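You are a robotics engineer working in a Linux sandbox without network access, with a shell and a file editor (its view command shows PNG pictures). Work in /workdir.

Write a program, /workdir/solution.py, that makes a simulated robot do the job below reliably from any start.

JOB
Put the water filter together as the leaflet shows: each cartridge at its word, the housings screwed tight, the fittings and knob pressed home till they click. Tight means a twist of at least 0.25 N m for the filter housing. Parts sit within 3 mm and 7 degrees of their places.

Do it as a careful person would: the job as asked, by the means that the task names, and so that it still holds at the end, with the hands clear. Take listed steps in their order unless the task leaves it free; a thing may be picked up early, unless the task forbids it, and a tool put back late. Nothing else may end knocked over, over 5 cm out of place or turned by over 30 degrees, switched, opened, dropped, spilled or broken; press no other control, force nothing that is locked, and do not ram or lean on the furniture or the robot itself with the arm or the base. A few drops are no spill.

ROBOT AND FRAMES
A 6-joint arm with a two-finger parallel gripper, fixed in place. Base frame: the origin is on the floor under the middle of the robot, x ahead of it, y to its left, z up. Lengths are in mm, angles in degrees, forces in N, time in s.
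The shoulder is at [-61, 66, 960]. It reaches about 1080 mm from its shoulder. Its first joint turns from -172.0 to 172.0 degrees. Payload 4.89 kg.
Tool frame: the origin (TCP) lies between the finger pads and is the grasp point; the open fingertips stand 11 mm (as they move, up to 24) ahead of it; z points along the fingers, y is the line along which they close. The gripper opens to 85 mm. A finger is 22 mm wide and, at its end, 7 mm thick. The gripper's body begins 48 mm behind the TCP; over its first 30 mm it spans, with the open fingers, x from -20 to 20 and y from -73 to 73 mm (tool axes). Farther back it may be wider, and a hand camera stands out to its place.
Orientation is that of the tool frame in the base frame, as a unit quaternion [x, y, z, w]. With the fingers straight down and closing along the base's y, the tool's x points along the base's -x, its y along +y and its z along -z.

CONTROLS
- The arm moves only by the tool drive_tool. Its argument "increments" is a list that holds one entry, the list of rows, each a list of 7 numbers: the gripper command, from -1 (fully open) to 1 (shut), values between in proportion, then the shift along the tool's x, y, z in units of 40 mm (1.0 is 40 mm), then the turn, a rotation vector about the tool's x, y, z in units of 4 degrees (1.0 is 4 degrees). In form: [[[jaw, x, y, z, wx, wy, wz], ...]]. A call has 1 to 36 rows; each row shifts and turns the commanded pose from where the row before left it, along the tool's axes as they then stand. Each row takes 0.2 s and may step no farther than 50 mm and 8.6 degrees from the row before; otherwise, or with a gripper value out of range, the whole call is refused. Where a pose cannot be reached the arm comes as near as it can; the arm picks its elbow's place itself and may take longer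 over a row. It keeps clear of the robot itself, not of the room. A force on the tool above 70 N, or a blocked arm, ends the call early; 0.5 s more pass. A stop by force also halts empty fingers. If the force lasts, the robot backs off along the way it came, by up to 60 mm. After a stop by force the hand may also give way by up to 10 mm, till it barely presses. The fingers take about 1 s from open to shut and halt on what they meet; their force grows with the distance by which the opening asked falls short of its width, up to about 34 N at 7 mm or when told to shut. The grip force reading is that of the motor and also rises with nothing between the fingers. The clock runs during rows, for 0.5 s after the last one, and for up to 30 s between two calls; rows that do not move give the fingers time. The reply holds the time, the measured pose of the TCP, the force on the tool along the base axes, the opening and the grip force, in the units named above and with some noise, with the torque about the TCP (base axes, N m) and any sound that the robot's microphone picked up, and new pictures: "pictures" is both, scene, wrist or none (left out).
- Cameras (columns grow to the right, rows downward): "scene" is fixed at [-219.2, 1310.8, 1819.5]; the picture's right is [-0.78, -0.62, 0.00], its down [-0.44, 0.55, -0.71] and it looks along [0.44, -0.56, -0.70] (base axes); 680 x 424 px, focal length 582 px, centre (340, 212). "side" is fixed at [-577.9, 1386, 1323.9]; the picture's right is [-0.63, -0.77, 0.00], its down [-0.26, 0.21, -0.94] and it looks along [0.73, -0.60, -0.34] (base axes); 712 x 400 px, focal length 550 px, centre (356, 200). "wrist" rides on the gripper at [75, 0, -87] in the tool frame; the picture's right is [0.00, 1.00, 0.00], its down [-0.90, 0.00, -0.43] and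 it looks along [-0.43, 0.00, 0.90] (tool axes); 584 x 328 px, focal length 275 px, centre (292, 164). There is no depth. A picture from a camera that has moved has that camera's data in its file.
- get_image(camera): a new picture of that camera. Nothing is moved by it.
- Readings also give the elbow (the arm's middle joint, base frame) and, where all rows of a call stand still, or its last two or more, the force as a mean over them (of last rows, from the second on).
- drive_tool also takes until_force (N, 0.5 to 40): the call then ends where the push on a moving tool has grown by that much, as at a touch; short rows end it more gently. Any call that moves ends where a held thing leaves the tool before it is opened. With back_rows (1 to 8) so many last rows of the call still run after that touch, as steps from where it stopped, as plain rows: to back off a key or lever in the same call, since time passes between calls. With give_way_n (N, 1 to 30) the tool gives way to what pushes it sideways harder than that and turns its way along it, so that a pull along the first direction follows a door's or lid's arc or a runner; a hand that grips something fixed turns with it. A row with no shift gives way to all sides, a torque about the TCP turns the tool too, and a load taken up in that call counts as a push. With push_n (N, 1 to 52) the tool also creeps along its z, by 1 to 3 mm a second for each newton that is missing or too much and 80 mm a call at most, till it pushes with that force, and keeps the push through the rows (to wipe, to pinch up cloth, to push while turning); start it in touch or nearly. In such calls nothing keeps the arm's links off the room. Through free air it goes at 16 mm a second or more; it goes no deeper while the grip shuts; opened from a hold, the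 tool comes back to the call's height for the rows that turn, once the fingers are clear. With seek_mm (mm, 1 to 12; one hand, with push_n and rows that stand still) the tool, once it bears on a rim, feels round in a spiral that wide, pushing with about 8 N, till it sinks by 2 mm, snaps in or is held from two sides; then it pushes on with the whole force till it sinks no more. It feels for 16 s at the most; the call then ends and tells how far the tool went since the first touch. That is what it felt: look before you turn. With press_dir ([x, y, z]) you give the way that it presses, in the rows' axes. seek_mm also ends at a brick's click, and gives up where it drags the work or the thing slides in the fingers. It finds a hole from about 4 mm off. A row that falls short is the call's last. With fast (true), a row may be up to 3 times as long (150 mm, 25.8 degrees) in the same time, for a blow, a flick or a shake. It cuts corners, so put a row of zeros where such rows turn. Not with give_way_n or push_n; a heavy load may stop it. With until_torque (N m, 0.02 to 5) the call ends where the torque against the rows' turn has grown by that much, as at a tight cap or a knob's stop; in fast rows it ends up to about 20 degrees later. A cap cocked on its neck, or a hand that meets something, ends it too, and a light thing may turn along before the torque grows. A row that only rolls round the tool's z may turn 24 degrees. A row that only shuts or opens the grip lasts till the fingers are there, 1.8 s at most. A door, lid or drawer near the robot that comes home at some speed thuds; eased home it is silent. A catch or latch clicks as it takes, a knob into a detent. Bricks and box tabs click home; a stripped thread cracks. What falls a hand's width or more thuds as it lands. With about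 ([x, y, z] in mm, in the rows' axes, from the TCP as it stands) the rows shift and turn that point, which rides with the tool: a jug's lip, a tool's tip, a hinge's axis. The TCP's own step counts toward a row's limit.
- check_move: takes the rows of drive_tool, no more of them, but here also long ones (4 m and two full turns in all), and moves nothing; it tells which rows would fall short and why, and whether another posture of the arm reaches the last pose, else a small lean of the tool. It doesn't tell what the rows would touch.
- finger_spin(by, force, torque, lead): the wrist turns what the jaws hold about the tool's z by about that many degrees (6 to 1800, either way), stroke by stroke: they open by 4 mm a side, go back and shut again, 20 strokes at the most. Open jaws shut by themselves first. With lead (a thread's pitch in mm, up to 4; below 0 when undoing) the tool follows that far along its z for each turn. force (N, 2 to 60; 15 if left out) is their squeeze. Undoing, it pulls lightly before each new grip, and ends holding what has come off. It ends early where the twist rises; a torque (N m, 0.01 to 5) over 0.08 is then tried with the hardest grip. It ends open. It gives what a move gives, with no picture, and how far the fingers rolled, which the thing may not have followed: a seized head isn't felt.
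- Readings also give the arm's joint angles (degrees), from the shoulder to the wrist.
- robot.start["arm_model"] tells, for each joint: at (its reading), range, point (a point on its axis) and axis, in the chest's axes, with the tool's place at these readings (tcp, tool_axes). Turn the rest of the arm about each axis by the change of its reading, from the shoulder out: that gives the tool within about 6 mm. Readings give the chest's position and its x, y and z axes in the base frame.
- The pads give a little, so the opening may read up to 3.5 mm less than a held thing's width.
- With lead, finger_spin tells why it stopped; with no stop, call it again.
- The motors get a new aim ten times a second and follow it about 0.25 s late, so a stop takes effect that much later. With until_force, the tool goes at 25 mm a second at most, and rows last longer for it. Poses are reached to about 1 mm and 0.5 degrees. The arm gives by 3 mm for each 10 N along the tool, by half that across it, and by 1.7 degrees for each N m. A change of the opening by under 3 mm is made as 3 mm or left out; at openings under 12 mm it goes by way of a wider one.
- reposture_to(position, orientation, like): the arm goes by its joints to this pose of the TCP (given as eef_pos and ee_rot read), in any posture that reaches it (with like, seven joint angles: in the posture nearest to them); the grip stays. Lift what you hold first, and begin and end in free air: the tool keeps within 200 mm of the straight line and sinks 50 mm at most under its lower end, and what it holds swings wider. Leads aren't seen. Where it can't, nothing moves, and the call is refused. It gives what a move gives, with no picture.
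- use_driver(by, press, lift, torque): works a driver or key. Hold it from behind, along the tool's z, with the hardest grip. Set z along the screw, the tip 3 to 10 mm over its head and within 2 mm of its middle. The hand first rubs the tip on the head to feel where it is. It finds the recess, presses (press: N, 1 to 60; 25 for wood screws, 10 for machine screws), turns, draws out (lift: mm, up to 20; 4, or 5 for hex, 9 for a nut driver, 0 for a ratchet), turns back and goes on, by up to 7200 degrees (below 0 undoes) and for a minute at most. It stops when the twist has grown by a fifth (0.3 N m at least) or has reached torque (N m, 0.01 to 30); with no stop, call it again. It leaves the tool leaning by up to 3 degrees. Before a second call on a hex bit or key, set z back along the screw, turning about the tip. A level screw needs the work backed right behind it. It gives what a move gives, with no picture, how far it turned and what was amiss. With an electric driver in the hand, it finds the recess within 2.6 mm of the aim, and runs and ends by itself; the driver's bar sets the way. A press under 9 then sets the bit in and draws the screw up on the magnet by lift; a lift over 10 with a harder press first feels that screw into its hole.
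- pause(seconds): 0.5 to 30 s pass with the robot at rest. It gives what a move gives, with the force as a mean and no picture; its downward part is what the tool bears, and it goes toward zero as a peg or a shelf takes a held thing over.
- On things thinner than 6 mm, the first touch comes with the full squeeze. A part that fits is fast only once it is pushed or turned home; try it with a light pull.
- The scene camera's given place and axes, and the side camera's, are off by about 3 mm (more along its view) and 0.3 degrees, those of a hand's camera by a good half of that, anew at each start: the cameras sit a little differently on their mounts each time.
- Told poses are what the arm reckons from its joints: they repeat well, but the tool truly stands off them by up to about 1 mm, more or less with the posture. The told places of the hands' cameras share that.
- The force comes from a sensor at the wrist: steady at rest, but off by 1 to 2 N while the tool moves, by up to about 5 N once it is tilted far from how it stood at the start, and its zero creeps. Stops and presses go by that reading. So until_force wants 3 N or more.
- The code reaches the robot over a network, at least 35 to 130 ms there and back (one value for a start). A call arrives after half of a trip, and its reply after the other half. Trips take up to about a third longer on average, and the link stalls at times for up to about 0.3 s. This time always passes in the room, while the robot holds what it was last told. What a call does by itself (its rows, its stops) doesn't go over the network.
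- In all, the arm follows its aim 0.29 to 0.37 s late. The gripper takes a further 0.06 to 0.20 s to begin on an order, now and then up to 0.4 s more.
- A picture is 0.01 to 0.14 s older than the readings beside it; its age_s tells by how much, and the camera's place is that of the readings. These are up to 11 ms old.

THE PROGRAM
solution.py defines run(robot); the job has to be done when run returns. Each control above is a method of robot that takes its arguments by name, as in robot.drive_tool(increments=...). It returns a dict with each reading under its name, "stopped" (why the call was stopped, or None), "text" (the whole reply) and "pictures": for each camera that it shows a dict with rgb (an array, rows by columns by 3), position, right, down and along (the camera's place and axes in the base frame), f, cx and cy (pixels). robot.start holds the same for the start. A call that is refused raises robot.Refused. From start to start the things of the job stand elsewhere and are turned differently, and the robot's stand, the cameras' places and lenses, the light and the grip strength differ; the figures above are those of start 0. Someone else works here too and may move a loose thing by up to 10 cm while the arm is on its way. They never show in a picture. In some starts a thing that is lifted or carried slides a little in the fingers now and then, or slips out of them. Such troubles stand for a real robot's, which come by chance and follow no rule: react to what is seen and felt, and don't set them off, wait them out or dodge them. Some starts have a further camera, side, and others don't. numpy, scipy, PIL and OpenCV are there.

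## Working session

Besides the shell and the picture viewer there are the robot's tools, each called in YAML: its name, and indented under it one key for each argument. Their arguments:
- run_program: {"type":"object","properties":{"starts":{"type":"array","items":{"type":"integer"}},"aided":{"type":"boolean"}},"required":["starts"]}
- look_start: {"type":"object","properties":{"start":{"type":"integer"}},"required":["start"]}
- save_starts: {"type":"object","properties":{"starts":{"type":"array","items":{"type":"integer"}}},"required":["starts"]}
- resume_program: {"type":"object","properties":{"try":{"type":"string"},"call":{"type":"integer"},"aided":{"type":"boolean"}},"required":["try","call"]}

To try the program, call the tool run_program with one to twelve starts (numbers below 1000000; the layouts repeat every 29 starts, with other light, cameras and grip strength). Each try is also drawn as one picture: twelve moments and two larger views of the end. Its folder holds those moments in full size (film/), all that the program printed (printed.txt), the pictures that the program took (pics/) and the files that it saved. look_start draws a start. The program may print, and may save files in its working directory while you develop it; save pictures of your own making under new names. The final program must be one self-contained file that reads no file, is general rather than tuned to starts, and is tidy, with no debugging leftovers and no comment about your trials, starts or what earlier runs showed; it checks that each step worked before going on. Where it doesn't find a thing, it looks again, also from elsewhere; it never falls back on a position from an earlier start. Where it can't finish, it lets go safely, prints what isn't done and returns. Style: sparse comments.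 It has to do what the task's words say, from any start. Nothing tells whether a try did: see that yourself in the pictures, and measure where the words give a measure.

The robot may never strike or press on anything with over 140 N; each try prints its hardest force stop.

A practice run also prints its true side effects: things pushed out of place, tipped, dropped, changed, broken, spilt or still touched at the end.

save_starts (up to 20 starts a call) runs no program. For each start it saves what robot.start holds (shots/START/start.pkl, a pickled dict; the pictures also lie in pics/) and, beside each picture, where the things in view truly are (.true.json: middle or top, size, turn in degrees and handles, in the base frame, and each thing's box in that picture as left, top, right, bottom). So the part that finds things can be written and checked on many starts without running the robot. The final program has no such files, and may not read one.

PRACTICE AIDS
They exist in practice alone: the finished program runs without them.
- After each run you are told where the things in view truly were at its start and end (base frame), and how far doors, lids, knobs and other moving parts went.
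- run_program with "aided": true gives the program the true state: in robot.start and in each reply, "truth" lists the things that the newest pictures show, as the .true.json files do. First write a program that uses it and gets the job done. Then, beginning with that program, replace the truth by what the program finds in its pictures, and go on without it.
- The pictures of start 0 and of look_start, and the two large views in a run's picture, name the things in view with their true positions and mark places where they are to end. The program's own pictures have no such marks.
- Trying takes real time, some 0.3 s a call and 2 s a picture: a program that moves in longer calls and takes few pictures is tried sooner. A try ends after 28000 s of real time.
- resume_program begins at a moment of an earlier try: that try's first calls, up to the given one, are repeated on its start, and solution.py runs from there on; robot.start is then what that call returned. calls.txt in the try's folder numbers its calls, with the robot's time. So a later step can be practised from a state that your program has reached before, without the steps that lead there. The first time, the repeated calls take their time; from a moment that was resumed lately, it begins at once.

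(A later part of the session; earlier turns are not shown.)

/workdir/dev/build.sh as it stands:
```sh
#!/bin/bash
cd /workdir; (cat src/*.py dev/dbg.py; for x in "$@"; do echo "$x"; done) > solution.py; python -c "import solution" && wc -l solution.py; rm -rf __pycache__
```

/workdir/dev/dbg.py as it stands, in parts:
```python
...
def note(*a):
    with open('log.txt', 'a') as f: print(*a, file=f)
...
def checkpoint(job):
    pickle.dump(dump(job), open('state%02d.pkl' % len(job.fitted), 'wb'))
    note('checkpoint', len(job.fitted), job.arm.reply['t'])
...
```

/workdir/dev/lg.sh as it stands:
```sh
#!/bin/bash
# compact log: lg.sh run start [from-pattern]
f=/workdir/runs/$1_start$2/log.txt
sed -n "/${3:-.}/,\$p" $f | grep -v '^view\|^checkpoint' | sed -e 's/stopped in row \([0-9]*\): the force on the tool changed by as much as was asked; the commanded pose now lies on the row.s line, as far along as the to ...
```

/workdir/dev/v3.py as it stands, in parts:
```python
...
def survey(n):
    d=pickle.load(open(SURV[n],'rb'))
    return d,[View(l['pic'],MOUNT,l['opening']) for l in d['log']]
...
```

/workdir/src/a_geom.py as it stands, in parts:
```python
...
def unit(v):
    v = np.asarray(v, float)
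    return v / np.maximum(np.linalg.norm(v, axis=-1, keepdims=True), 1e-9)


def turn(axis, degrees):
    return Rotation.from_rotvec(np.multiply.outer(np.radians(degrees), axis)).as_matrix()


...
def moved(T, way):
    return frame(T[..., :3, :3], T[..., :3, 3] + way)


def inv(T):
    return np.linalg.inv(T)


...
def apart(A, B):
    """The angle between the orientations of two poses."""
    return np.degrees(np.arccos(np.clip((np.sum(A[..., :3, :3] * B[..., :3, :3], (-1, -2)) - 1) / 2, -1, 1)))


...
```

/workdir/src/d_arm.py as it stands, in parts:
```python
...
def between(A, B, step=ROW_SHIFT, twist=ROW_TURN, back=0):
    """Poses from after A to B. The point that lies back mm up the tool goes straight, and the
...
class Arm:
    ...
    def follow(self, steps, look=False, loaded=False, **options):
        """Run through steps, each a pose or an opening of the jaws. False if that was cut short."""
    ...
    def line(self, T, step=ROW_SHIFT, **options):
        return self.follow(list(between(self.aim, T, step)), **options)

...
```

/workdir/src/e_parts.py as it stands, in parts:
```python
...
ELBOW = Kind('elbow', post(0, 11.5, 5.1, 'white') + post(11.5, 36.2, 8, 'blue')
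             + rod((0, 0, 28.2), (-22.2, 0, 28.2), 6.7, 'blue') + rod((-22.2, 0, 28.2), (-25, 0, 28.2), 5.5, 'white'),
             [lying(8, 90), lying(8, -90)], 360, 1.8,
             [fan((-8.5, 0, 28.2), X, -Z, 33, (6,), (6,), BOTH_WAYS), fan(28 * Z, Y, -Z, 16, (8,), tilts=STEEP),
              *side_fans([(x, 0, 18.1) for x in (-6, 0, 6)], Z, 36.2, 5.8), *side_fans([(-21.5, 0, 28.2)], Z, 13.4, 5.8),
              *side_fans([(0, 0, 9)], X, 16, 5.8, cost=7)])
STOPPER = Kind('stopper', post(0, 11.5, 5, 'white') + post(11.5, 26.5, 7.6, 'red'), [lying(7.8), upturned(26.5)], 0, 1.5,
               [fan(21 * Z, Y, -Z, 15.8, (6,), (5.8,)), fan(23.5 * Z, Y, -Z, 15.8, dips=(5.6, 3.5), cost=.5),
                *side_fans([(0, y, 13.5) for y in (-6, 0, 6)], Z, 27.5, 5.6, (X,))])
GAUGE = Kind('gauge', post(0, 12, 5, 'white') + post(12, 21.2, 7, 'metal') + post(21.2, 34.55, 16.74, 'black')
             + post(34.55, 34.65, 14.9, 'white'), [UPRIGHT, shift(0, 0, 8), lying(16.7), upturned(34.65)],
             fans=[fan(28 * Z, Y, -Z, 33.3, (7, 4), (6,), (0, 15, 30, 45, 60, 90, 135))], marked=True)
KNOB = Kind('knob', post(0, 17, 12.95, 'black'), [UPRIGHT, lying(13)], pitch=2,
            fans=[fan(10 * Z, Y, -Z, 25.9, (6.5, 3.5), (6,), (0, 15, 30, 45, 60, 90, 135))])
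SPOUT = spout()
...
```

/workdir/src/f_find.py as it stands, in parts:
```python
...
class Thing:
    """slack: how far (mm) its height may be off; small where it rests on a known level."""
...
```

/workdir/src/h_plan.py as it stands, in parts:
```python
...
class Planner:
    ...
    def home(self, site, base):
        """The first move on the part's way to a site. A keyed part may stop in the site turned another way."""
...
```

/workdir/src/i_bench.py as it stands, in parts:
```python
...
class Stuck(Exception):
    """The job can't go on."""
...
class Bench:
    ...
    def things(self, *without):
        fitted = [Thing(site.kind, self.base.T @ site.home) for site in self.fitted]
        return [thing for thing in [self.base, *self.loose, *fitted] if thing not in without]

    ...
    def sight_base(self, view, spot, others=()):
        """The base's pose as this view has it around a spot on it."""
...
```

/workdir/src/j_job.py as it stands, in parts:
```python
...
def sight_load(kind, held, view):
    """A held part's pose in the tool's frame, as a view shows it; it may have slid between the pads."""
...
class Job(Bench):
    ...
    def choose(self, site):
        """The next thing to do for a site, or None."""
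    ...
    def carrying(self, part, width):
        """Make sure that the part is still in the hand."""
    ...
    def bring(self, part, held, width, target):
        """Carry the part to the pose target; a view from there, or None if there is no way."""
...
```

View /tmp/v.png

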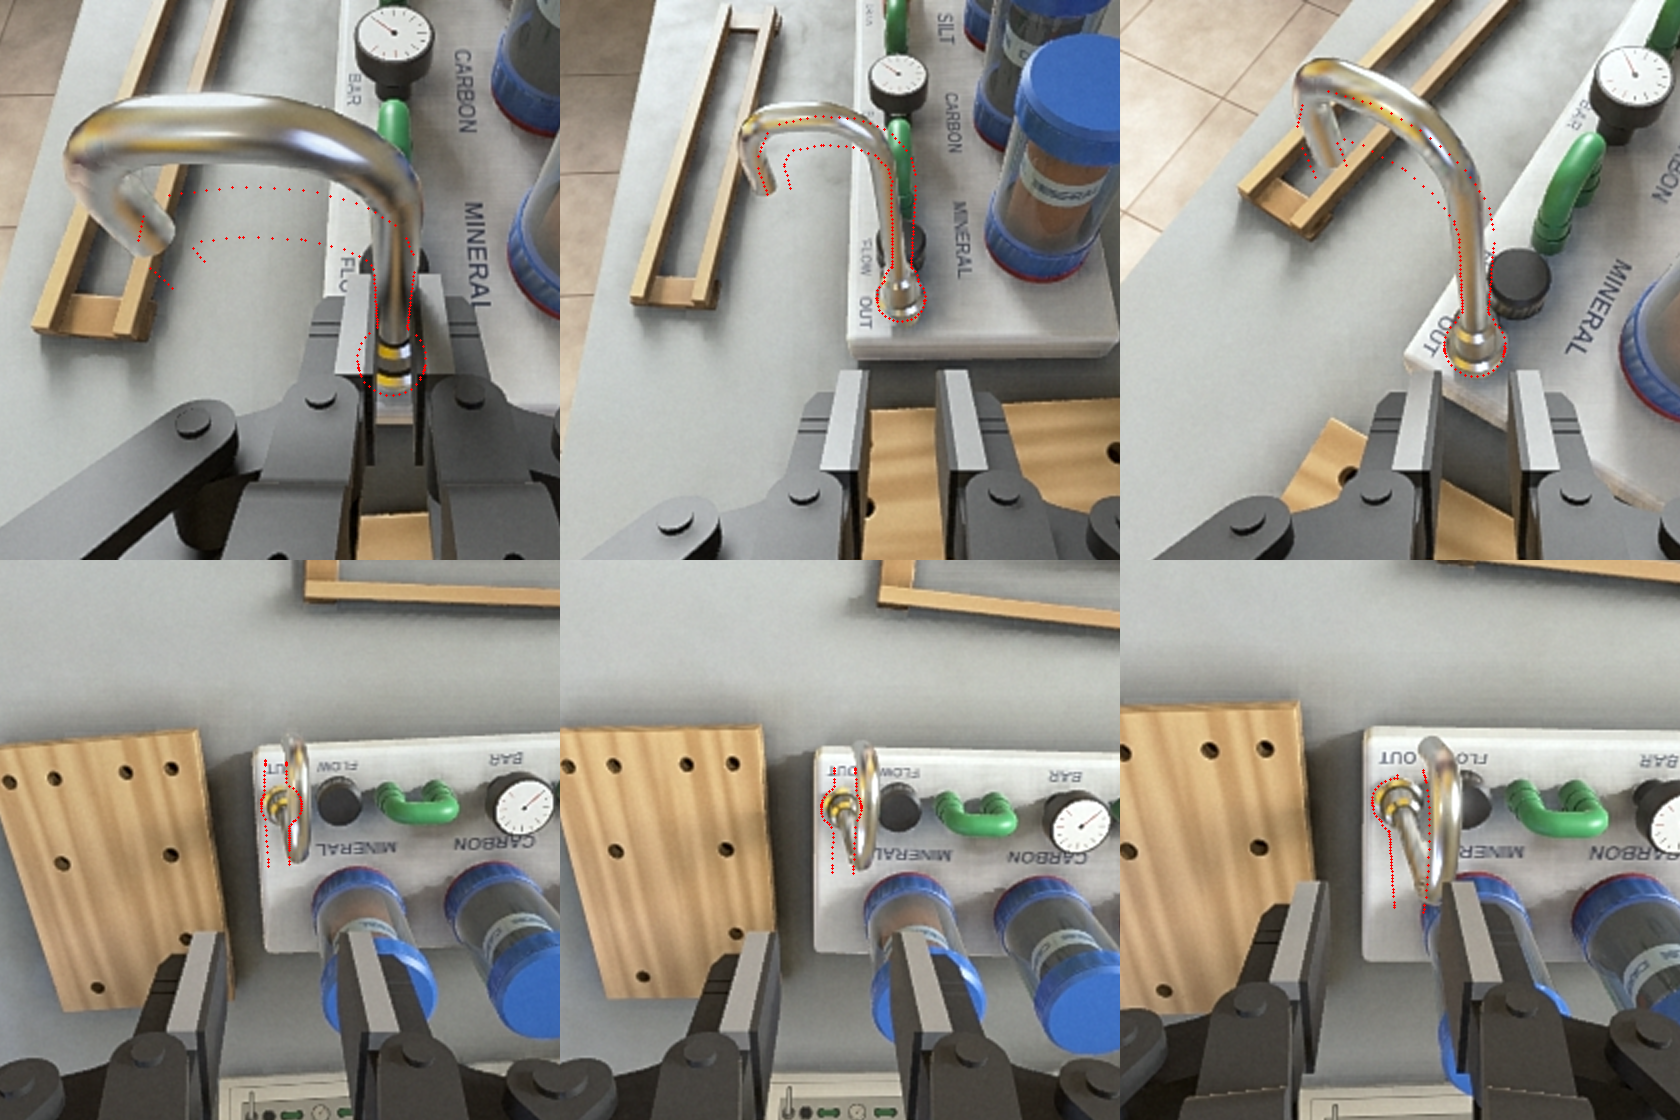

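```bash
cd /workdir; cat > dev/e11.py <<'E'


class Trial(Job):
    def insert(self, part, held, move, site):
        arm, kind, width = self.arm, part.kind, move.width
        local, spot = inv(self.base.T) @ move.target, site.home[:3, 3]
        view = self.bring(part, held, width, moved(move.target, (site.mouth + 14) * Z))
        base = self.sight_base(view, spot, [(kind.solid, view.tool @ held)])
        pose = base @ local @ inv(held)
        def height(): return (inv(base @ local) @ arm.pose @ held)[2, 3]
        def off(): return np.round((arm.pose @ held)[:2, 3] - (base @ local)[:2, 3], 1)
        def still(): arm.follow([arm.aim] * 2, loaded=True)
        down = (pose[:3, :3].T @ -Z).tolist()
        k = 0
        for way in ('plain', 'feel', 'give', 'seek'):
            for e in (0, 1.2, 2, 2.8, 3.8):
                k += 1
                d = e * turn(Z, 100 * k) @ X
                P = moved(pose, d)
                t0 = arm.reply['t']
                arm.follow([*between(arm.aim, moved(P, (site.mouth + 4) * Z), 8)] + [moved(P, (site.mouth + 4) * Z)] * 2)
                F0 = arm.force.copy()
                rec = [f'{way} e={e} d={d[:2].round(1)} at {off()}']
                if way == 'plain':
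                    arm.line(moved(P, -1 * Z), 2.2, loaded=True, until_force=14)
                elif way == 'give':
                    arm.line(moved(P, -1 * Z), 2.2, loaded=True, until_force=12, give_way_n=1.5)
                    rec.append(str(arm.stopped)[:40])
                elif way == 'seek':
                    arm.line(moved(P, -1 * Z), 2.2, loaded=True, until_force=5)
                    if height() > 5:
                        arm.follow([arm.aim] * 2, loaded=True, push_n=10, seek_mm=5, press_dir=down)
                        rec.append(arm.reply['text'].split('\n')[0][:150] + str(arm.stopped)[:150])
                        arm.aim = arm.pose.copy()
                else:
                    arm.line(moved(P, -1 * Z), 2.2, loaded=True, until_force=5)
                    for _ in range(4):
                        if height() < 4: break
                        h = height()
                        A = moved(arm.aim, -3.2 * Z)
                        arm.follow([A] * 3, loaded=True)
                        L = arm.force - F0
                        rec.append(f'h {h:.1f}>{height():.1f} L {L.round(1)}')
                        side = L * [1, 1, 0]
                        if np.linalg.norm(side) < .8: break
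                        P = moved(P, unit(side) * .9)
                        arm.line(moved(P, (height() - 1) * Z), 3, loaded=True)
                        arm.line(moved(P, -1 * Z), 2.2, loaded=True, until_force=7)
                still()
                note(*rec, f'| h {height():.1f} off {off()} F {(arm.force - F0).round(1)} turned {apart(arm.pose, pose):.1f} t {arm.reply["t"] - t0:.1f}', arm.heard)
                arm.line(moved(arm.pose, (site.mouth + 6 - height()) * Z), 5, loaded=True, look=e > 3)
                if e > 3: sight_load(kind, held, self.view())
                self.carrying(part, width)
        raise Stuck('end')


def run(robot):
    job = Trial(robot)
    job.survey(); checkpoint(job)
    job.extent = [Thing(thing.kind, thing.T) for thing in job.things()]
    kind = {'60': STOPPER, '63': GAUGE, '66': KNOB, '73': SPOUT, '81': ELBOW}[os.getcwd().split('start')[-1]]
    site = [s for st in job.steps for s in st if s.kind is kind][0]
    try:
        for _ in range(6):
            with contextlib.suppress(Changed): job.choose(site)()
    except Stuck: pass
E
dev/build.sh "$(cat dev/e11.py)"
```

```text
2268 solution.py
```

run_program:
  starts: [60,63,66,73,81]

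```text
start 60: the program ran to its end; ended at 293 s after 126 calls; force stops 0; side effects: purifier plug is still touched; picture: runs/024_start60/film.png
truly, at the start (base frame, mm): filter base middle [427.0, 560.0, 767.0], turned -90.0 degrees; housing seal middle [264.0, 629.0, 755.0], turned -86.0 degrees; silt cartridge middle [557.0, 642.0, 783.0], turned -57.0 degrees; housing seal middle [270.0, 541.0, 755.0], turned -86.0 degrees; carbon cartridge middle [290.0, 741.0, 783.0], turned -121.0 degrees; housing seal middle [276.0, 453.0, 755.0], turned -86.0 degrees; mineral cartridge middle [494.0, 774.0, 783.0], turned -61.0 degrees; link tube middle [571.0, 488.0, 763.0], turned -27.0 degrees; link tube middle [438.0, 193.0, 763.0], turned 87.0 degrees; filter housing middle [343.0, 859.0, 789.0], turned -110.0 degrees; filter housing middle [472.0, 875.0, 789.0], turned -97.0 degrees; filter housing middle [551.0, 865.0, 768.0], turned 89.0 degrees; inlet elbow middle [573.0, 169.0, 748.0], turned -59.0 degrees; drain stopper middle [331.0, 439.0, 748.0], turned -87.0 degrees; pressure gauge middle [601.0, 288.0, 758.0], turned 43.0 degrees; filter spout middle [301.0, 227.0, 749.0], turned -71.0 degrees
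truly, at the end (base frame, mm): filter base middle [425.0, 561.0, 767.0], turned -89.0 degrees; housing seal middle [264.0, 629.0, 755.0], turned -86.0 degrees; silt cartridge middle [557.0, 642.0, 783.0], turned -57.0 degrees; housing seal middle [270.0, 541.0, 755.0], turned -86.0 degrees; carbon cartridge middle [290.0, 741.0, 783.0], turned -121.0 degrees; housing seal middle [275.0, 453.0, 755.0], turned -86.0 degrees; mineral cartridge middle [494.0, 774.0, 783.0], turned -61.0 degrees; link tube middle [571.0, 488.0, 763.0], turned -27.0 degrees; link tube middle [438.0, 193.0, 763.0], turned 87.0 degrees; filter housing middle [343.0, 859.0, 789.0], turned -110.0 degrees; filter housing middle [472.0, 875.0, 789.0], turned -97.0 degrees; filter housing middle [551.0, 865.0, 768.0], turned 89.0 degrees; inlet elbow middle [573.0, 169.0, 748.0], turned -59.0 degrees; drain stopper middle [379.0, 668.0, 802.0], turned -141.0 degrees; pressure gauge middle [601.0, 288.0, 758.0], turned 43.0 degrees; filter spout middle [301.0, 227.0, 749.0], turned -71.0 degrees

start 63: the program ran to its end; ended at 259 s after 130 calls; force stops 0; side effects: purifier gauge is still touched; picture: runs/024_start63/film.png
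truly, at the start (base frame, mm): filter base middle [442.0, -525.0, 767.0], turned 179.0 degrees; housing seal middle [491.0, -374.0, 755.0], turned 176.0 degrees; silt cartridge middle [649.0, -652.0, 783.0], turned 141.0 degrees; housing seal middle [403.0, -368.0, 755.0], turned 176.0 degrees; carbon cartridge middle [626.0, -362.0, 783.0], turned 174.0 degrees; housing seal middle [315.0, -362.0, 755.0], turned 176.0 degrees; mineral cartridge middle [668.0, -544.0, 783.0], turned 29.0 degrees; link tube middle [76.0, -579.0, 763.0], turned 167.0 degrees; link tube middle [169.0, -704.0, 763.0], turned 110.0 degrees; filter housing middle [731.0, -385.0, 768.0], turned 137.0 degrees; filter housing middle [768.0, -548.0, 768.0], turned 123.0 degrees; filter housing middle [755.0, -695.0, 768.0], turned -120.0 degrees; inlet elbow middle [123.0, -548.0, 748.0], turned 5.0 degrees; drain stopper middle [236.0, -694.0, 748.0], turned -166.0 degrees; pressure gauge middle [360.0, -680.0, 758.0], turned -143.0 degrees; filter spout middle [91.0, -473.0, 755.0], turned 10.0 degrees
truly, at the end (base frame, mm): filter base middle [442.0, -524.0, 767.0], turned 179.0 degrees; housing seal middle [491.0, -374.0, 755.0], turned 176.0 degrees; silt cartridge middle [649.0, -652.0, 783.0], turned 141.0 degrees; housing seal middle [403.0, -368.0, 755.0], turned 176.0 degrees; carbon cartridge middle [626.0, -362.0, 783.0], turned 174.0 degrees; housing seal middle [315.0, -362.0, 755.0], turned 176.0 degrees; mineral cartridge middle [668.0, -544.0, 783.0], turned 29.0 degrees; link tube middle [76.0, -579.0, 763.0], turned 167.0 degrees; link tube middle [169.0, -704.0, 763.0], turned 110.0 degrees; filter housing middle [731.0, -385.0, 768.0], turned 137.0 degrees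; filter housing middle [768.0, -548.0, 768.0], turned 123.0 degrees; filter housing middle [755.0, -695.0, 768.0], turned -120.0 degrees; inlet elbow middle [123.0, -548.0, 748.0], turned 5.0 degrees; drain stopper middle [236.0, -694.0, 748.0], turned -166.0 degrees; pressure gauge middle [442.0, -482.0, 804.0], turned -180.0 degrees; filter spout middle [91.0, -473.0, 755.0], turned 10.0 degrees

start 66: the program ran to its end; ended at 250 s after 130 calls; force stops 0; side effects: purifier knob is still touched; picture: runs/024_start66/film.png
truly, at the start (base frame, mm): filter base middle [509.0, -579.0, 767.0], turned 180.0 degrees; housing seal middle [607.0, -431.0, 755.0], turned 174.0 degrees; silt cartridge middle [587.0, -725.0, 783.0], turned 23.0 degrees; housing seal middle [520.0, -422.0, 755.0], turned 174.0 degrees; carbon cartridge middle [732.0, -484.0, 783.0], turned 63.0 degrees; housing seal middle [432.0, -413.0, 755.0], turned 174.0 degrees; mineral cartridge middle [702.0, -596.0, 783.0], turned -162.0 degrees; link tube middle [114.0, -544.0, 763.0], turned 117.0 degrees; link tube middle [306.0, -721.0, 763.0], turned -127.0 degrees; filter housing middle [820.0, -436.0, 768.0], turned -111.0 degrees; filter housing middle [811.0, -563.0, 768.0], turned -87.0 degrees; filter housing middle [733.0, -703.0, 768.0], turned 53.0 degrees; inlet elbow middle [412.0, -700.0, 748.0], turned 41.0 degrees; drain stopper middle [136.0, -490.0, 748.0], turned -29.0 degrees; pressure gauge middle [127.0, -704.0, 758.0], turned 58.0 degrees; filter spout middle [329.0, -455.0, 749.0], turned -69.0 degrees
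truly, at the end (base frame, mm): filter base middle [509.0, -578.0, 776.0], turned 180.0 degrees; housing seal middle [607.0, -431.0, 755.0], turned 174.0 degrees; silt cartridge middle [587.0, -725.0, 783.0], turned 23.0 degrees; housing seal middle [520.0, -422.0, 755.0], turned 174.0 degrees; carbon cartridge middle [732.0, -484.0, 783.0], turned 63.0 degrees; housing seal middle [432.0, -413.0, 755.0], turned 174.0 degrees; mineral cartridge middle [702.0, -596.0, 783.0], turned -162.0 degrees; link tube middle [114.0, -544.0, 763.0], turned 117.0 degrees; link tube middle [306.0, -721.0, 763.0], turned -127.0 degrees; filter housing middle [820.0, -436.0, 768.0], turned -111.0 degrees; filter housing middle [811.0, -563.0, 768.0], turned -87.0 degrees; filter housing middle [733.0, -703.0, 768.0], turned 53.0 degrees; inlet elbow middle [412.0, -700.0, 748.0], turned 41.0 degrees; drain stopper middle [136.0, -490.0, 748.0], turned -29.0 degrees; pressure gauge middle [127.0, -704.0, 758.0], turned 58.0 degrees; filter spout middle [329.0, -455.0, 749.0], turned -69.0 degrees

start 73: the program ran to its end; ended at 235 s after 119 calls; force stops 0; side effects: purifier spout is still touched; picture: runs/024_start73/film.png
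truly, at the start (base frame, mm): filter base middle [478.0, 453.0, 767.0], turned -93.0 degrees; housing seal middle [328.0, 559.0, 755.0], turned -97.0 degrees; silt cartridge middle [622.0, 589.0, 783.0], turned -149.0 degrees; housing seal middle [318.0, 472.0, 755.0], turned -97.0 degrees; carbon cartridge middle [399.0, 698.0, 783.0], turned 167.0 degrees; housing seal middle [307.0, 385.0, 755.0], turned -97.0 degrees; mineral cartridge middle [562.0, 676.0, 783.0], turned -127.0 degrees; link tube middle [605.0, 433.0, 763.0], turned 52.0 degrees; link tube middle [714.0, 107.0, 763.0], turned -73.0 degrees; filter housing middle [391.0, 775.0, 768.0], turned -10.0 degrees; filter housing middle [475.0, 747.0, 789.0], turned -90.0 degrees; filter housing middle [680.0, 755.0, 768.0], turned -29.0 degrees; inlet elbow middle [415.0, 45.0, 748.0], turned 147.0 degrees; drain stopper middle [472.0, 108.0, 748.0], turned 169.0 degrees; pressure gauge middle [299.0, 295.0, 758.0], turned 83.0 degrees; filter spout middle [645.0, 242.0, 749.0], turned -141.0 degrees
truly, at the end (base frame, mm): filter base middle [478.0, 453.0, 767.0], turned -93.0 degrees; housing seal middle [328.0, 559.0, 755.0], turned -97.0 degrees; silt cartridge middle [622.0, 589.0, 783.0], turned -149.0 degrees; housing seal middle [318.0, 472.0, 755.0], turned -97.0 degrees; carbon cartridge middle [399.0, 698.0, 783.0], turned 167.0 degrees; housing seal middle [307.0, 385.0, 755.0], turned -97.0 degrees; mineral cartridge middle [562.0, 676.0, 783.0], turned -127.0 degrees; link tube middle [605.0, 433.0, 763.0], turned 52.0 degrees; link tube middle [714.0, 107.0, 763.0], turned -73.0 degrees; filter housing middle [391.0, 775.0, 768.0], turned -10.0 degrees; filter housing middle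 [475.0, 747.0, 789.0], turned -90.0 degrees; filter housing middle [680.0, 755.0, 768.0], turned -29.0 degrees; inlet elbow middle [415.0, 45.0, 748.0], turned 147.0 degrees; drain stopper middle [472.0, 108.0, 748.0], turned 169.0 degrees; pressure gauge middle [299.0, 295.0, 758.0], turned 83.0 degrees; filter spout middle [408.0, 321.0, 852.0], turned -93.0 degrees

start 81: the program ran to its end; ended at 266 s after 127 calls; force stops 0; side effects: purifier elbow is still touched; picture: runs/024_start81/film.png
truly, at the start (base frame, mm): filter base middle [410.0, -527.0, 767.0], turned -180.0 degrees; housing seal middle [503.0, -387.0, 755.0], turned -177.0 degrees; silt cartridge middle [682.0, -694.0, 783.0], turned -171.0 degrees; housing seal middle [415.0, -391.0, 755.0], turned -177.0 degrees; carbon cartridge middle [620.0, -397.0, 783.0], turned -31.0 degrees; housing seal middle [327.0, -395.0, 755.0], turned -177.0 degrees; mineral cartridge middle [582.0, -658.0, 783.0], turned 158.0 degrees; link tube middle [388.0, -664.0, 763.0], turned -115.0 degrees; link tube middle [50.0, -583.0, 763.0], turned -39.0 degrees; filter housing middle [719.0, -408.0, 768.0], turned 109.0 degrees; filter housing middle [674.0, -527.0, 768.0], turned 167.0 degrees; filter housing middle [681.0, -618.0, 789.0], turned 178.0 degrees; inlet elbow middle [283.0, -665.0, 748.0], turned -106.0 degrees; drain stopper middle [180.0, -694.0, 748.0], turned 83.0 degrees; pressure gauge middle [254.0, -351.0, 758.0], turned 166.0 degrees; filter spout middle [123.0, -363.0, 749.0], turned 139.0 degrees
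truly, at the end (base frame, mm): filter base middle [413.0, -527.0, 767.0], turned 180.0 degrees; housing seal middle [503.0, -387.0, 755.0], turned -177.0 degrees; silt cartridge middle [682.0, -694.0, 783.0], turned -171.0 degrees; housing seal middle [415.0, -391.0, 755.0], turned -177.0 degrees; carbon cartridge middle [620.0, -397.0, 783.0], turned -31.0 degrees; housing seal middle [327.0, -395.0, 755.0], turned -177.0 degrees; mineral cartridge middle [582.0, -658.0, 783.0], turned 158.0 degrees; link tube middle [388.0, -664.0, 763.0], turned -115.0 degrees; link tube middle [50.0, -583.0, 763.0], turned -39.0 degrees; filter housing middle [719.0, -408.0, 768.0], turned 109.0 degrees; filter housing middle [674.0, -527.0, 768.0], turned 167.0 degrees; filter housing middle [681.0, -618.0, 789.0], turned 178.0 degrees; inlet elbow middle [552.0, -486.0, 805.0], turned 178.0 degrees; drain stopper middle [180.0, -694.0, 748.0], turned 83.0 degrees; pressure gauge middle [254.0, -351.0, 758.0], turned 166.0 degrees; filter spout middle [123.0, -363.0, 749.0], turned 139.0 degrees
```

```bash
cd /workdir; for s in 60 63 66 73 81; do echo == $s; W=230 dev/lg.sh 024 $s 'plain e=0' | grep -v '^base' | sed -e 's/ at \[[^]]*\]//; s/ turned 0.[0-9]//; s/ \[\]$//; s/stopped in row/row/' ; done
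```

```text
== 60
plain e=0 d=[0. 0.] | h 1.7 off [-0.1 0.3] F [0.5 -1.1 4.5] t 5.6
plain e=1.2 d=[-1.1 -0.4] | h 2.0 off [-0.9 -0.6] F [-0. -0.6 6.4] t 5.1
plain e=2 d=[1. -1.7] | h 1.8 off [-0.3 -1.1] F [-1.2 2.2 5.8] t 5.1
plain e=2.8 d=[2.1 1.8] | h 12.0 off [1.7 1.3] F [0.4 0.1 2.7] t 4.7
plain e=3.8 d=[-2.9 2.4] | h 12.4 off [-2.8 2.2] F [0.4 0.8 2.6] t 4.7
load stopper 0.72 [-0. 0.2 -0. ][-0.4 -0.1 0.5] slid 0.69 [4.2 0.3 -3.8][-0.3 -7.9 0.4]
feel e=0 d=[0. 0.] h 10.0>6.8 L [-0.6 -1.4 1.7] | h 1.9 off [-0.4 -0.4] F [0.1 -0.5 5.8] t 9.1
feel e=1.2 d=[1.1 -0.4] h 9.6>6.5 L [-0.6 -0.6 0.6] | h 1.8 off [0.7 -0.6] F [-1. -0.4 4.9] t 8.3
feel e=2 d=[0.3 2. ] h 11.5>10.8 L [-0.7 -2.1 5.3] h 9.7>9.5 L [0.6 -2.1 6.1] | h 1.6 off [0.3 0.1] F [0.6 -2.4 1.8] t 12.7
feel e=2.8 d=[-2.8 0. ] h 11.8>11.7 L [0.3 -0.1 6.1] | h 11.7 off [-2.1 0.8] F [-0. -0.1 6.2] t 5.7
feel e=3.8 d=[0.7 -3.7] h 12.6>12.6 L [0.1 -0.9 6.3] h 12.5>12.5 L [-0.8 -1. 6.4] h 12.4>12.3 L [0. -1. 6.1] h 12.3>12.3 L [-0.7 -0.6 5.9] | h 12.4 off [-0.5 -7.1] F [-0.1 0. 0.8] t 19.6
load stopper 0.67 [0. 0.2 0. ][-0.2 0. 0.3] slid 0.69 [0. 0.3 0. ][-0.1 0. 0.2]
give e=0 d=[0. 0.] None | h 1.7 off [0.3 0.3] F [0. 0.1 5.6] t 5.5
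give e=1.2 d=[-0.6 1. ] row 8: the force on the tool | h 9.8 off [0.2 0.8] F [-0.2 -0.1 0.2] t 4.7
give e=2 d=[-1.5 -1.3] row 7: the force on the tool | h 9.6 off [-0.6 -0.5] F [0. 0.6 -0. ] t 4.7
give e=2.8 d=[2.1 -1.8] row 8: the force on the tool | h 12.3 off [2.9 -1.2] F [0.2 0.3 1.1] turned 1.2 t 4.6
give e=3.8 d=[1.9 3.3] row 6: the force on the tool | h 12.5 off [2.2 3.7] F [-0.1 0.5 1.3] t 4.5
load stopper 0.68 [-0.1 0.1 -0.1][-0.1 -0.1 0.1] slid 0.72 [2.3 0.2 -1.7][0.2 -3.8 -0.2]
seek e=0 d=[0. 0.] t: 219.9None | h 0.7 off [-0.8 1.2] F [10.7 -9.8 8.4] turned 1.3 t 23.0
seek e=1.2 d=[-0.2 -1.2] t: 243.8None | h -0.2 off [-3.6 1.9] F [-6.2 10.6 9.3] turned 4.2 t 22.3
seek e=2 d=[2. -0.] t: 261.6row 2: it sank and bears again, or is held from two sides; the commanded pose is now the measured one | h 4.3 off [9.8 -6.2] F [1. 0.7 1.1] turned 1.7 t 16.2
seek e=2.8 d=[-0.5 2.8] | h 1.8 off [0.2 3. ] F [-0.5 0.1 0.3] t 5.5
seek e=3.8 d=[-3.6 -1.3] t: 290.1None | h 7.2 off [-5.8 9.6] F [-1.9 -1.6 6. ] turned 2.8 t 20.0
load stopper 0.14 [-0.1 0.1 -0. ][-0.3 -0. 0.3] slid 0.43 [-4.3 0.2 -5.2][-0. 7.8 0.1]
== 63
plain e=0 d=[0. 0.] | h 0.9 off [-0.2 0. ] F [-0.6 0.9 2.1] t 5.2
plain e=1.2 d=[-1.1 -0.4] | h 0.7 off [-0.5 -0.3] F [1.6 -0.1 3.2] t 4.6
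plain e=2 d=[1. -1.7] | h 9.8 off [0.7 -0.9] F [-2.7 2.6 1.6] t 4.4
plain e=2.8 d=[2.1 1.8] | h 11.5 off [2.4 1. ] F [0.1 0.3 1. ] t 4.3
plain e=3.8 d=[-2.9 2.4] | h 0.7 off [-0.9 0.6] F [3.8 -4.7 2.6] t 4.6
load gauge 0.83 [0. -0. -0.1][-0.2 0. 0. ] slid 0.83 [0. -0. -0.1][-0.3 0.1 0. ]
feel e=0 d=[0. 0.] h 8.7>5.5 L [-0.7 -0.1 -0.1] | h 5.6 off [-0.2 0.2] F [-0.8 0.1 -0.2] t 6.3
feel e=1.2 d=[1.1 -0.4] h 10.5>9.7 L [-2.9 1. 5.7] h 8.7>8.6 L [-3. 2. 7.2] | h 1.0 off [-0.3 0.1] F [-1. 0. 0.6] t 11.3
feel e=2 d=[0.3 2. ] h 9.8>6.0 L [-2.9 -2.3 1.3] | h 0.5 off [-0.3 0.8] F [-2.3 -1. 6.2] t 7.5
feel e=2.8 d=[-2.8 0. ] h 9.2>9.2 L [2.6 1.1 7.1] h 10.0>9.1 L [3.8 -1.1 7.4] | h 0.7 off [-1.1 0.4] F [3.2 0.1 6. ] t 11.4
feel e=3.8 d=[0.7 -3.7] h 11.6>11.6 L [-0.9 1.7 7.6] h 11.1>10.3 L [-1.4 2.6 6.7] h 10.3>10.2 L [-0.7 3.5 7.8] h 9.7>9.7 L [-0.9 3.9 7.6] | h 0.7 off [-0.8 -0.5] F [-0.1 3.9 3.6] t 17.7
load gauge 0.84 [-0. 0. -0.1][-0.1 0.2 0. ] slid 0.85 [-0. 0. -0.1][-0.2 0.3 0. ]
give e=0 d=[0. 0.] None | h 0.7 off [-0.7 -0.3] F [0.1 1.8 3.8] t 6.1
give e=1.2 d=[-0.6 1. ] None | h 0.7 off [-0.8 0.2] F [0. 0.2 3.8] t 4.6
give e=2 d=[-1.5 -1.3] row 7: the force on the tool | h 8.9 off [-1. -0.8] F [-0.4 0.4 -1.4] t 4.2
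give e=2.8 d=[2.1 -1.8] row 7: the force on the tool | h 11.4 off [2. -2.3] F [-0.4 0.4 0.2] t 4.2
give e=3.8 d=[1.9 3.3] row 6: the force on the tool | h 11.2 off [2.5 2.5] F [0.3 -0.3 1. ] t 4.2
load gauge 0.82 [-0.1 0. -0.1][-0.1 0.5 0. ] slid 0.82 [-0.1 0. -0.1][-0.2 0.9 0. ]
seek e=0 d=[0. 0.] | h 0.9 off [-0.3 -0.4] F [-0.4 0.3 2.7] t 5.9
seek e=1.2 d=[-0.2 -1.2] t: 225.3None | h 0.1 off [-0.7 0.2] F [2.5 3.5 7.9] turned 2.0 t 22.1
seek e=2 d=[2. -0.] t: 233.2row 2: it sank and bears again, or is held from two sides; the commanded pose is now the measured one | h 0.3 off [-0.4 0.4] F [-0.2 0.9 0.8] t 7.3
seek e=2.8 d=[-0.5 2.8] t: 246.2row 2: it sank and bears again, or is held from two sides; the commanded pose is now the measured one | h 0.6 off [-1.1 1.1] F [-0.1 0.1 1.2] turned 1.1 t 10.7
seek e=3.8 d=[-3.6 -1.3] t: 256.5row 2: it sank and bears again, or is held from two sides; the commanded pose is now the measured one | h 0.5 off [-1.2 1. ] F [0.3 0.1 1.6] turned 1.0 t 8.8
load gauge 0.81 [-0.1 0. -0.2][0. -0.1 -0. ] slid 0.81 [-0.1 0. -0.2][0. -0.1 -0. ]
== 66
plain e=0 d=[0. 0.] | h -0.5 off [0.3 -0. ] F [0.6 0.5 3.2] t 5.3
plain e=1.2 d=[-1.1 -0.4] | h -0.5 off [-0.6 0.3] F [0.2 -0.3 3.2] t 4.8
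plain e=2 d=[1. -1.7] | h 9.6 off [1.6 -1.1] F [-0.2 -0. 0.2] t 4.5
plain e=2.8 d=[2.1 1.8] | h 9.4 off [2.2 0.8] F [-1. -2.2 0.2] t 4.5
plain e=3.8 d=[-2.9 2.4] | h 11.7 off [-2.4 3.2] F [-0.6 -0.2 0.3] t 4.4
load knob 0.81 [-0. 0.1 0. ][-0. -0.1 -0. ] slid 0.82 [-2.9 0. 3.1][-0. 8. 0.]
feel e=0 d=[0. 0.] | h -0.4 off [0.4 -0. ] F [0.3 -1.1 0.5] t 5.5
feel e=1.2 d=[1.1 -0.4] h 8.1>4.9 L [-0.8 -0.1 0.8] | h 4.9 off [0.8 0.1] F [-1. 0. 0.3] t 5.6
feel e=2 d=[0.3 2. ] h 9.6>8.4 L [0.8 -3.4 5. ] | h -0.4 off [0.6 0.5] F [-2.8 -3.1 2.4] t 8.3
feel e=2.8 d=[-2.8 0. ] h 10.9>10.9 L [-0.9 1.6 7.2] h 11.1>11.1 L [-0.9 1.6 7.9] h 11.0>11.0 L [-0.6 1.2 7.1] h 11.0>10.9 L [-0.8 1.5 6.6] | h 10.5 off [-4.4 3.1] F [0.3 0.2 0.3] t 18.6
feel e=3.8 d=[0.7 -3.7] h 10.3>10.2 L [-1.2 1.6 7.8] h 10.3>10.3 L [-0.7 1.2 7.4] h 10.5>10.5 L [-0.3 1.1 7.7] h 10.1>10.1 L [-0.4 0.9 7.5] | h 9.2 off [-0.6 0.2] F [0.5 -0.4 1. ] t 18.6
load knob 0.85 [0.1 0.1 0.2][-0.1 -0.1 -0. ] slid 0.82 [-1. 0. 2.][-0.1 -4. -0. ]
give e=0 d=[0. 0.] row 7: the force on the tool | h 8.6 off [0.2 0.4] F [0.3 0.8 1.1] t 4.7
give e=1.2 d=[-0.6 1. ] row 8: the force on the tool | h 8.6 off [-0.5 0.8] F [0.3 0.8 0.4] t 4.5
give e=2 d=[-1.5 -1.3] row 7: the force on the tool | h 10.4 off [-1.6 -2. ] F [-0.1 0.5 1.2] t 4.4
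give e=2.8 d=[2.1 -1.8] row 7: the force on the tool | h 10.0 off [3. -2.] F [-0.1 -0.4 0.2] t 4.4
give e=3.8 d=[1.9 3.3] row 6: the force on the tool | h 8.7 off [1.3 2.3] F [-0.1 0.2 0.6] t 4.3
load knob 0.83 [0. 0.1 0.1][-0. -0.1 -0. ] slid 0.83 [-3.1 0. 2.9][0. 7.9 -0. ]
seek e=0 d=[0. 0.] t: 200.2row 2: it sank and bears again, or is held from two sides; the commanded pose is now the measured one | h -1.2 off [0.5 1. ] F [0.4 0.4 1.4] t 7.8
seek e=1.2 d=[-0.2 -1.2] t: 211.2row 2: it sank and bears again, or is held from two sides; the commanded pose is now the measured one | h -1.3 off [0.2 1. ] F [0.3 0.9 1.7] t 9.4
seek e=2 d=[2. -0.] t: 221.4row 2: it sank and bears again, or is held from two sides; the commanded pose is now the measured one | h -1.2 off [0.6 1.1] F [0.1 0.2 3.3] t 8.7
seek e=2.8 d=[-0.5 2.8] t: 233.7row 2: it sank and bears again, or is held from two sides; the commanded pose is now the measured one | h -1.9 off [0.5 1.5] F [-0.5 0.7 1. ] t 10.7
seek e=3.8 d=[-3.6 -1.3] t: 247.3row 2: it sank and bears again, or is held from two sides; the commanded pose is now the measured one | h -3.5 off [0.6 1.7] F [0.4 0.4 0.2] t 12.2 [heard: snap
load knob 0.72 [-0.3 0. -0.2][-0.1 -0.1 -0. ] slid 0.7 [-3.2 -0. 2.8][0. 4. -0.]
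== 73
plain e=0 d=[0. 0.] | h 1.4 off [1.1 0.7] F [-1.1 -0.6 9.9] t 5.4
plain e=1.2 d=[-1.1 -0.4] | h 1.4 off [-0.1 0.8] F [0.1 -0.7 10.1] t 4.8
plain e=2 d=[1. -1.7] | h 1.3 off [1.5 -0.5] F [-0.7 -0.1 9.4] t 4.9
plain e=2.8 d=[2.1 1.8] | h 1.3 off [2.4 2.9] F [-0.9 -0.8 8.8] t 4.8
plain e=3.8 d=[-2.9 2.4] | h 11.9 off [-1.4 2.9] F [-0.5 0.1 0.9] t 4.2
load spout 0.43 [0.1 0.1 0.1][-0.2 0.2 1.1] slid 0.62 [5.9 0.1 1.8][0.6 8.4 0.7]
feel e=0 d=[0. 0.] h 11.6>11.9 L [-0.5 0.2 9.8] | h 11.9 off [0. 0.] F [-0.3 0.4 10.2] t 6.0
feel e=1.2 d=[1.1 -0.4] h 11.7>11.7 L [-0.7 -0.2 9.9] | h 11.6 off [1.1 0.3] F [-0.7 -0.1 9.9] t 5.4
feel e=2 d=[0.3 2. ] h 11.4>11.3 L [-1.4 0.5 9.8] h 11.2>11.1 L [-0. 1.6 9.8] h 11.1>11.1 L [0.5 1. 9.8] h 10.9>10.9 L [-0. 1. 9.8] | h 10.7 off [-1.1 3.9] F [-0.2 0.3 0.6] t 18.2
feel e=2.8 d=[-2.8 0. ] | h -0.0 off [-3.2 -0.1] F [0.1 0.5 3.3] t 4.9
feel e=3.8 d=[0.7 -3.7] | h -0.0 off [-0. -3.4] F [-0.1 -0.8 4.2] t 4.9
load spout 0.36 [0.3 0.1 0.2][0.4 0.2 0.4] slid 0.66 [5.8 0.1 1.8][-0.1 0.1 0.3]
give e=0 d=[0. 0.] None | h -0.3 off [-1. 0.7] F [0. 0.5 0.7] t 5.4
give e=1.2 d=[-0.6 1. ] None | h -0.3 off [-1. 1.6] F [-0.5 -0.3 4.8] t 4.8
give e=2 d=[-1.5 -1.3] None | h 0.1 off [-2.3 -1.1] F [-0.2 0. 4.2] t 4.7
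give e=2.8 d=[2.1 -1.8] None | h 0.1 off [1.1 -1.5] F [-0.1 -0.1 3.8] t 4.8
give e=3.8 d=[1.9 3.3] None | h -0.4 off [1.4 3.8] F [-0.8 0.1 2.9] t 4.8
load spout 0.45 [-0.4 0.2 -0.3][0.8 -0.3 0. ] slid 0.55 [6.9 0.1 -2. ][0.8 -4.4 0.2]
seek e=0 d=[0. 0.] | h -0.4 off [-0.3 0.9] F [-0.1 -0. 1.1] t 5.7
seek e=1.2 d=[-0.2 -1.2] | h -0.2 off [-0.4 -1.2] F [0.1 0.2 3.4] t 4.9
seek e=2 d=[2. -0.] | h 0.0 off [1.7 -0.4] F [0.3 -0.1 0.2] t 4.9
seek e=2.8 d=[-0.5 2.8] | h -0.2 off [-0.5 2.3] F [-0.3 -0. 0.4] t 4.9
seek e=3.8 d=[-3.6 -1.3] | h -0.1 off [-3.2 -1.8] F [0.3 0.2 0.8] t 4.8
load spout 0.4 [-0.4 0.2 -0.3][0.3 -0.3 0.2] slid 0.58 [7.8 0. 0.9][0.6 -0.4 0.2]
== 81
plain e=0 d=[0. 0.] | h 1.7 off [0.9 0.7] F [3.8 1.4 8.2] t 5.2
plain e=1.2 d=[-1.1 -0.4] | h 10.6 off [0.1 -0.1] F [2.5 0.4 1.6] t 4.4
plain e=2 d=[1. -1.7] | h 12.0 off [0.3 -1.6] F [0.2 2.1 1.6] t 4.3
plain e=2.8 d=[2.1 1.8] | h 1.9 off [1. 0.] F [-1.1 0.2 7.8] t 4.7
plain e=3.8 d=[-2.9 2.4] | h 12.8 off [-3.8 1.4] F [0.1 -0.1 1.2] t 4.1
load elbow 0.54 [-0.5 -0.3 -0.3][0.7 0. -1.4] slid 0.54 [-4. -0.4 6. ][0.8 4. -0.8]
feel e=0 d=[0. 0.] h 4.7>2.0 L [0.5 0.4 1.1] | h 2.0 off [0.7 0.2] F [0.5 0.2 1.8] t 6.2
feel e=1.2 d=[1.1 -0.4] h 10.4>10.1 L [0.2 1.8 8.1] | h 2.1 off [1.1 0. ] F [0.1 0.6 1.7] t 8.4
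feel e=2 d=[0.3 2. ] h 10.0>9.7 L [2.3 -2.3 6.2] h 9.0>6.6 L [-0.3 -2.6 1.1] | h 2.0 off [0.9 1.5] F [0.1 -2.1 4.5] t 11.1
feel e=2.8 d=[-2.8 0. ] h 12.8>12.7 L [0.5 0.3 7.8] | h 12.7 off [-2.9 1.2] F [0.5 0.4 8.2] t 5.3
feel e=3.8 d=[0.7 -3.7] h 12.7>12.6 L [-0.4 1.5 7.9] h 12.9>12.8 L [0.1 1. 7.2] h 12.8>12.8 L [-0. 0.7 7.1] | h 12.8 off [0.1 -2.5] F [-0. 0.7 7.5] t 12.1
load elbow 0.58 [-0.4 -0.4 -0.3][0.3 -0.1 -1.6] slid 0.59 [-2.9 -0.3 5. ][1. -11.9 -1.4]
give e=0 d=[0. 0.] row 6: the force on the tool | h 9.8 off [0.4 1.2] F [0.5 -0.2 0. ] t 4.5
give e=1.2 d=[-0.6 1. ] None | h 2.1 off [0.2 1.2] F [0.9 0.1 9.1] t 4.7
give e=2 d=[-1.5 -1.3] row 6: the force on the tool | h 11.6 off [-0.5 -0.4] F [-0.3 0.1 0.1] turned 1.0 t 4.2
give e=2.8 d=[2.1 -1.8] row 6: the force on the tool | h 12.9 off [1.8 -2.1] F [0.1 0.4 0.8] t 4.0
give e=3.8 d=[1.9 3.3] row 6: the force on the tool | h 10.6 off [1.2 2.4] F [-0.2 0.1 0.9] t 4.1
load elbow 0.55 [-0.4 -0.4 -0.3][0.6 0. -1.4] slid 0.55 [-4. -0.4 6. ][0.6 4. -0.6]
seek e=0 d=[0. 0.] t: 211.4row 2: it sank and bears again, or is held from two sides; the commanded pose is now the measured one | h 0.9 off [0.6 1.6] F [-1. 1.3 1.1] turned 1.1 t 7.1 [heard: snap]
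seek e=1.2 d=[-0.2 -1.2] t: 225.1row 2: it sank and bears again, or is held from two sides; the commanded pose is now the measured one | h 1.1 off [2.2 -0.5] F [-0.6 0.8 2.2] turned 4.2 t 12.2 [heard: sna
seek e=2 d=[2. -0.] | h 2.7 off [1.8 -0.1] F [0.3 0.3 1.2] t 4.8 [heard: snap, heard: pop, heard: snap, heard: pop]
seek e=2.8 d=[-0.5 2.8] t: 243.0row 2: it sank and bears again, or is held from two sides; the commanded pose is now the measured one | h 1.0 off [2.5 0.4] F [-0.5 0.4 0.4] t 10.1 [heard: snap, 
seek e=3.8 d=[-3.6 -1.3] t: 263.4row 2: it sank and bears again, or is held from two sides; the commanded pose is now the measured one | h -0.1 off [3.3 1.7] F [-0.6 1.9 1.3] turned 4.1 t 18.8 [heard: sna
load elbow 0.59 [0.2 -0.5 0.1][0.5 0. -1.6] slid 0.5 [-2.9 -0. 6.1][0.6 -4. -1.1]
```

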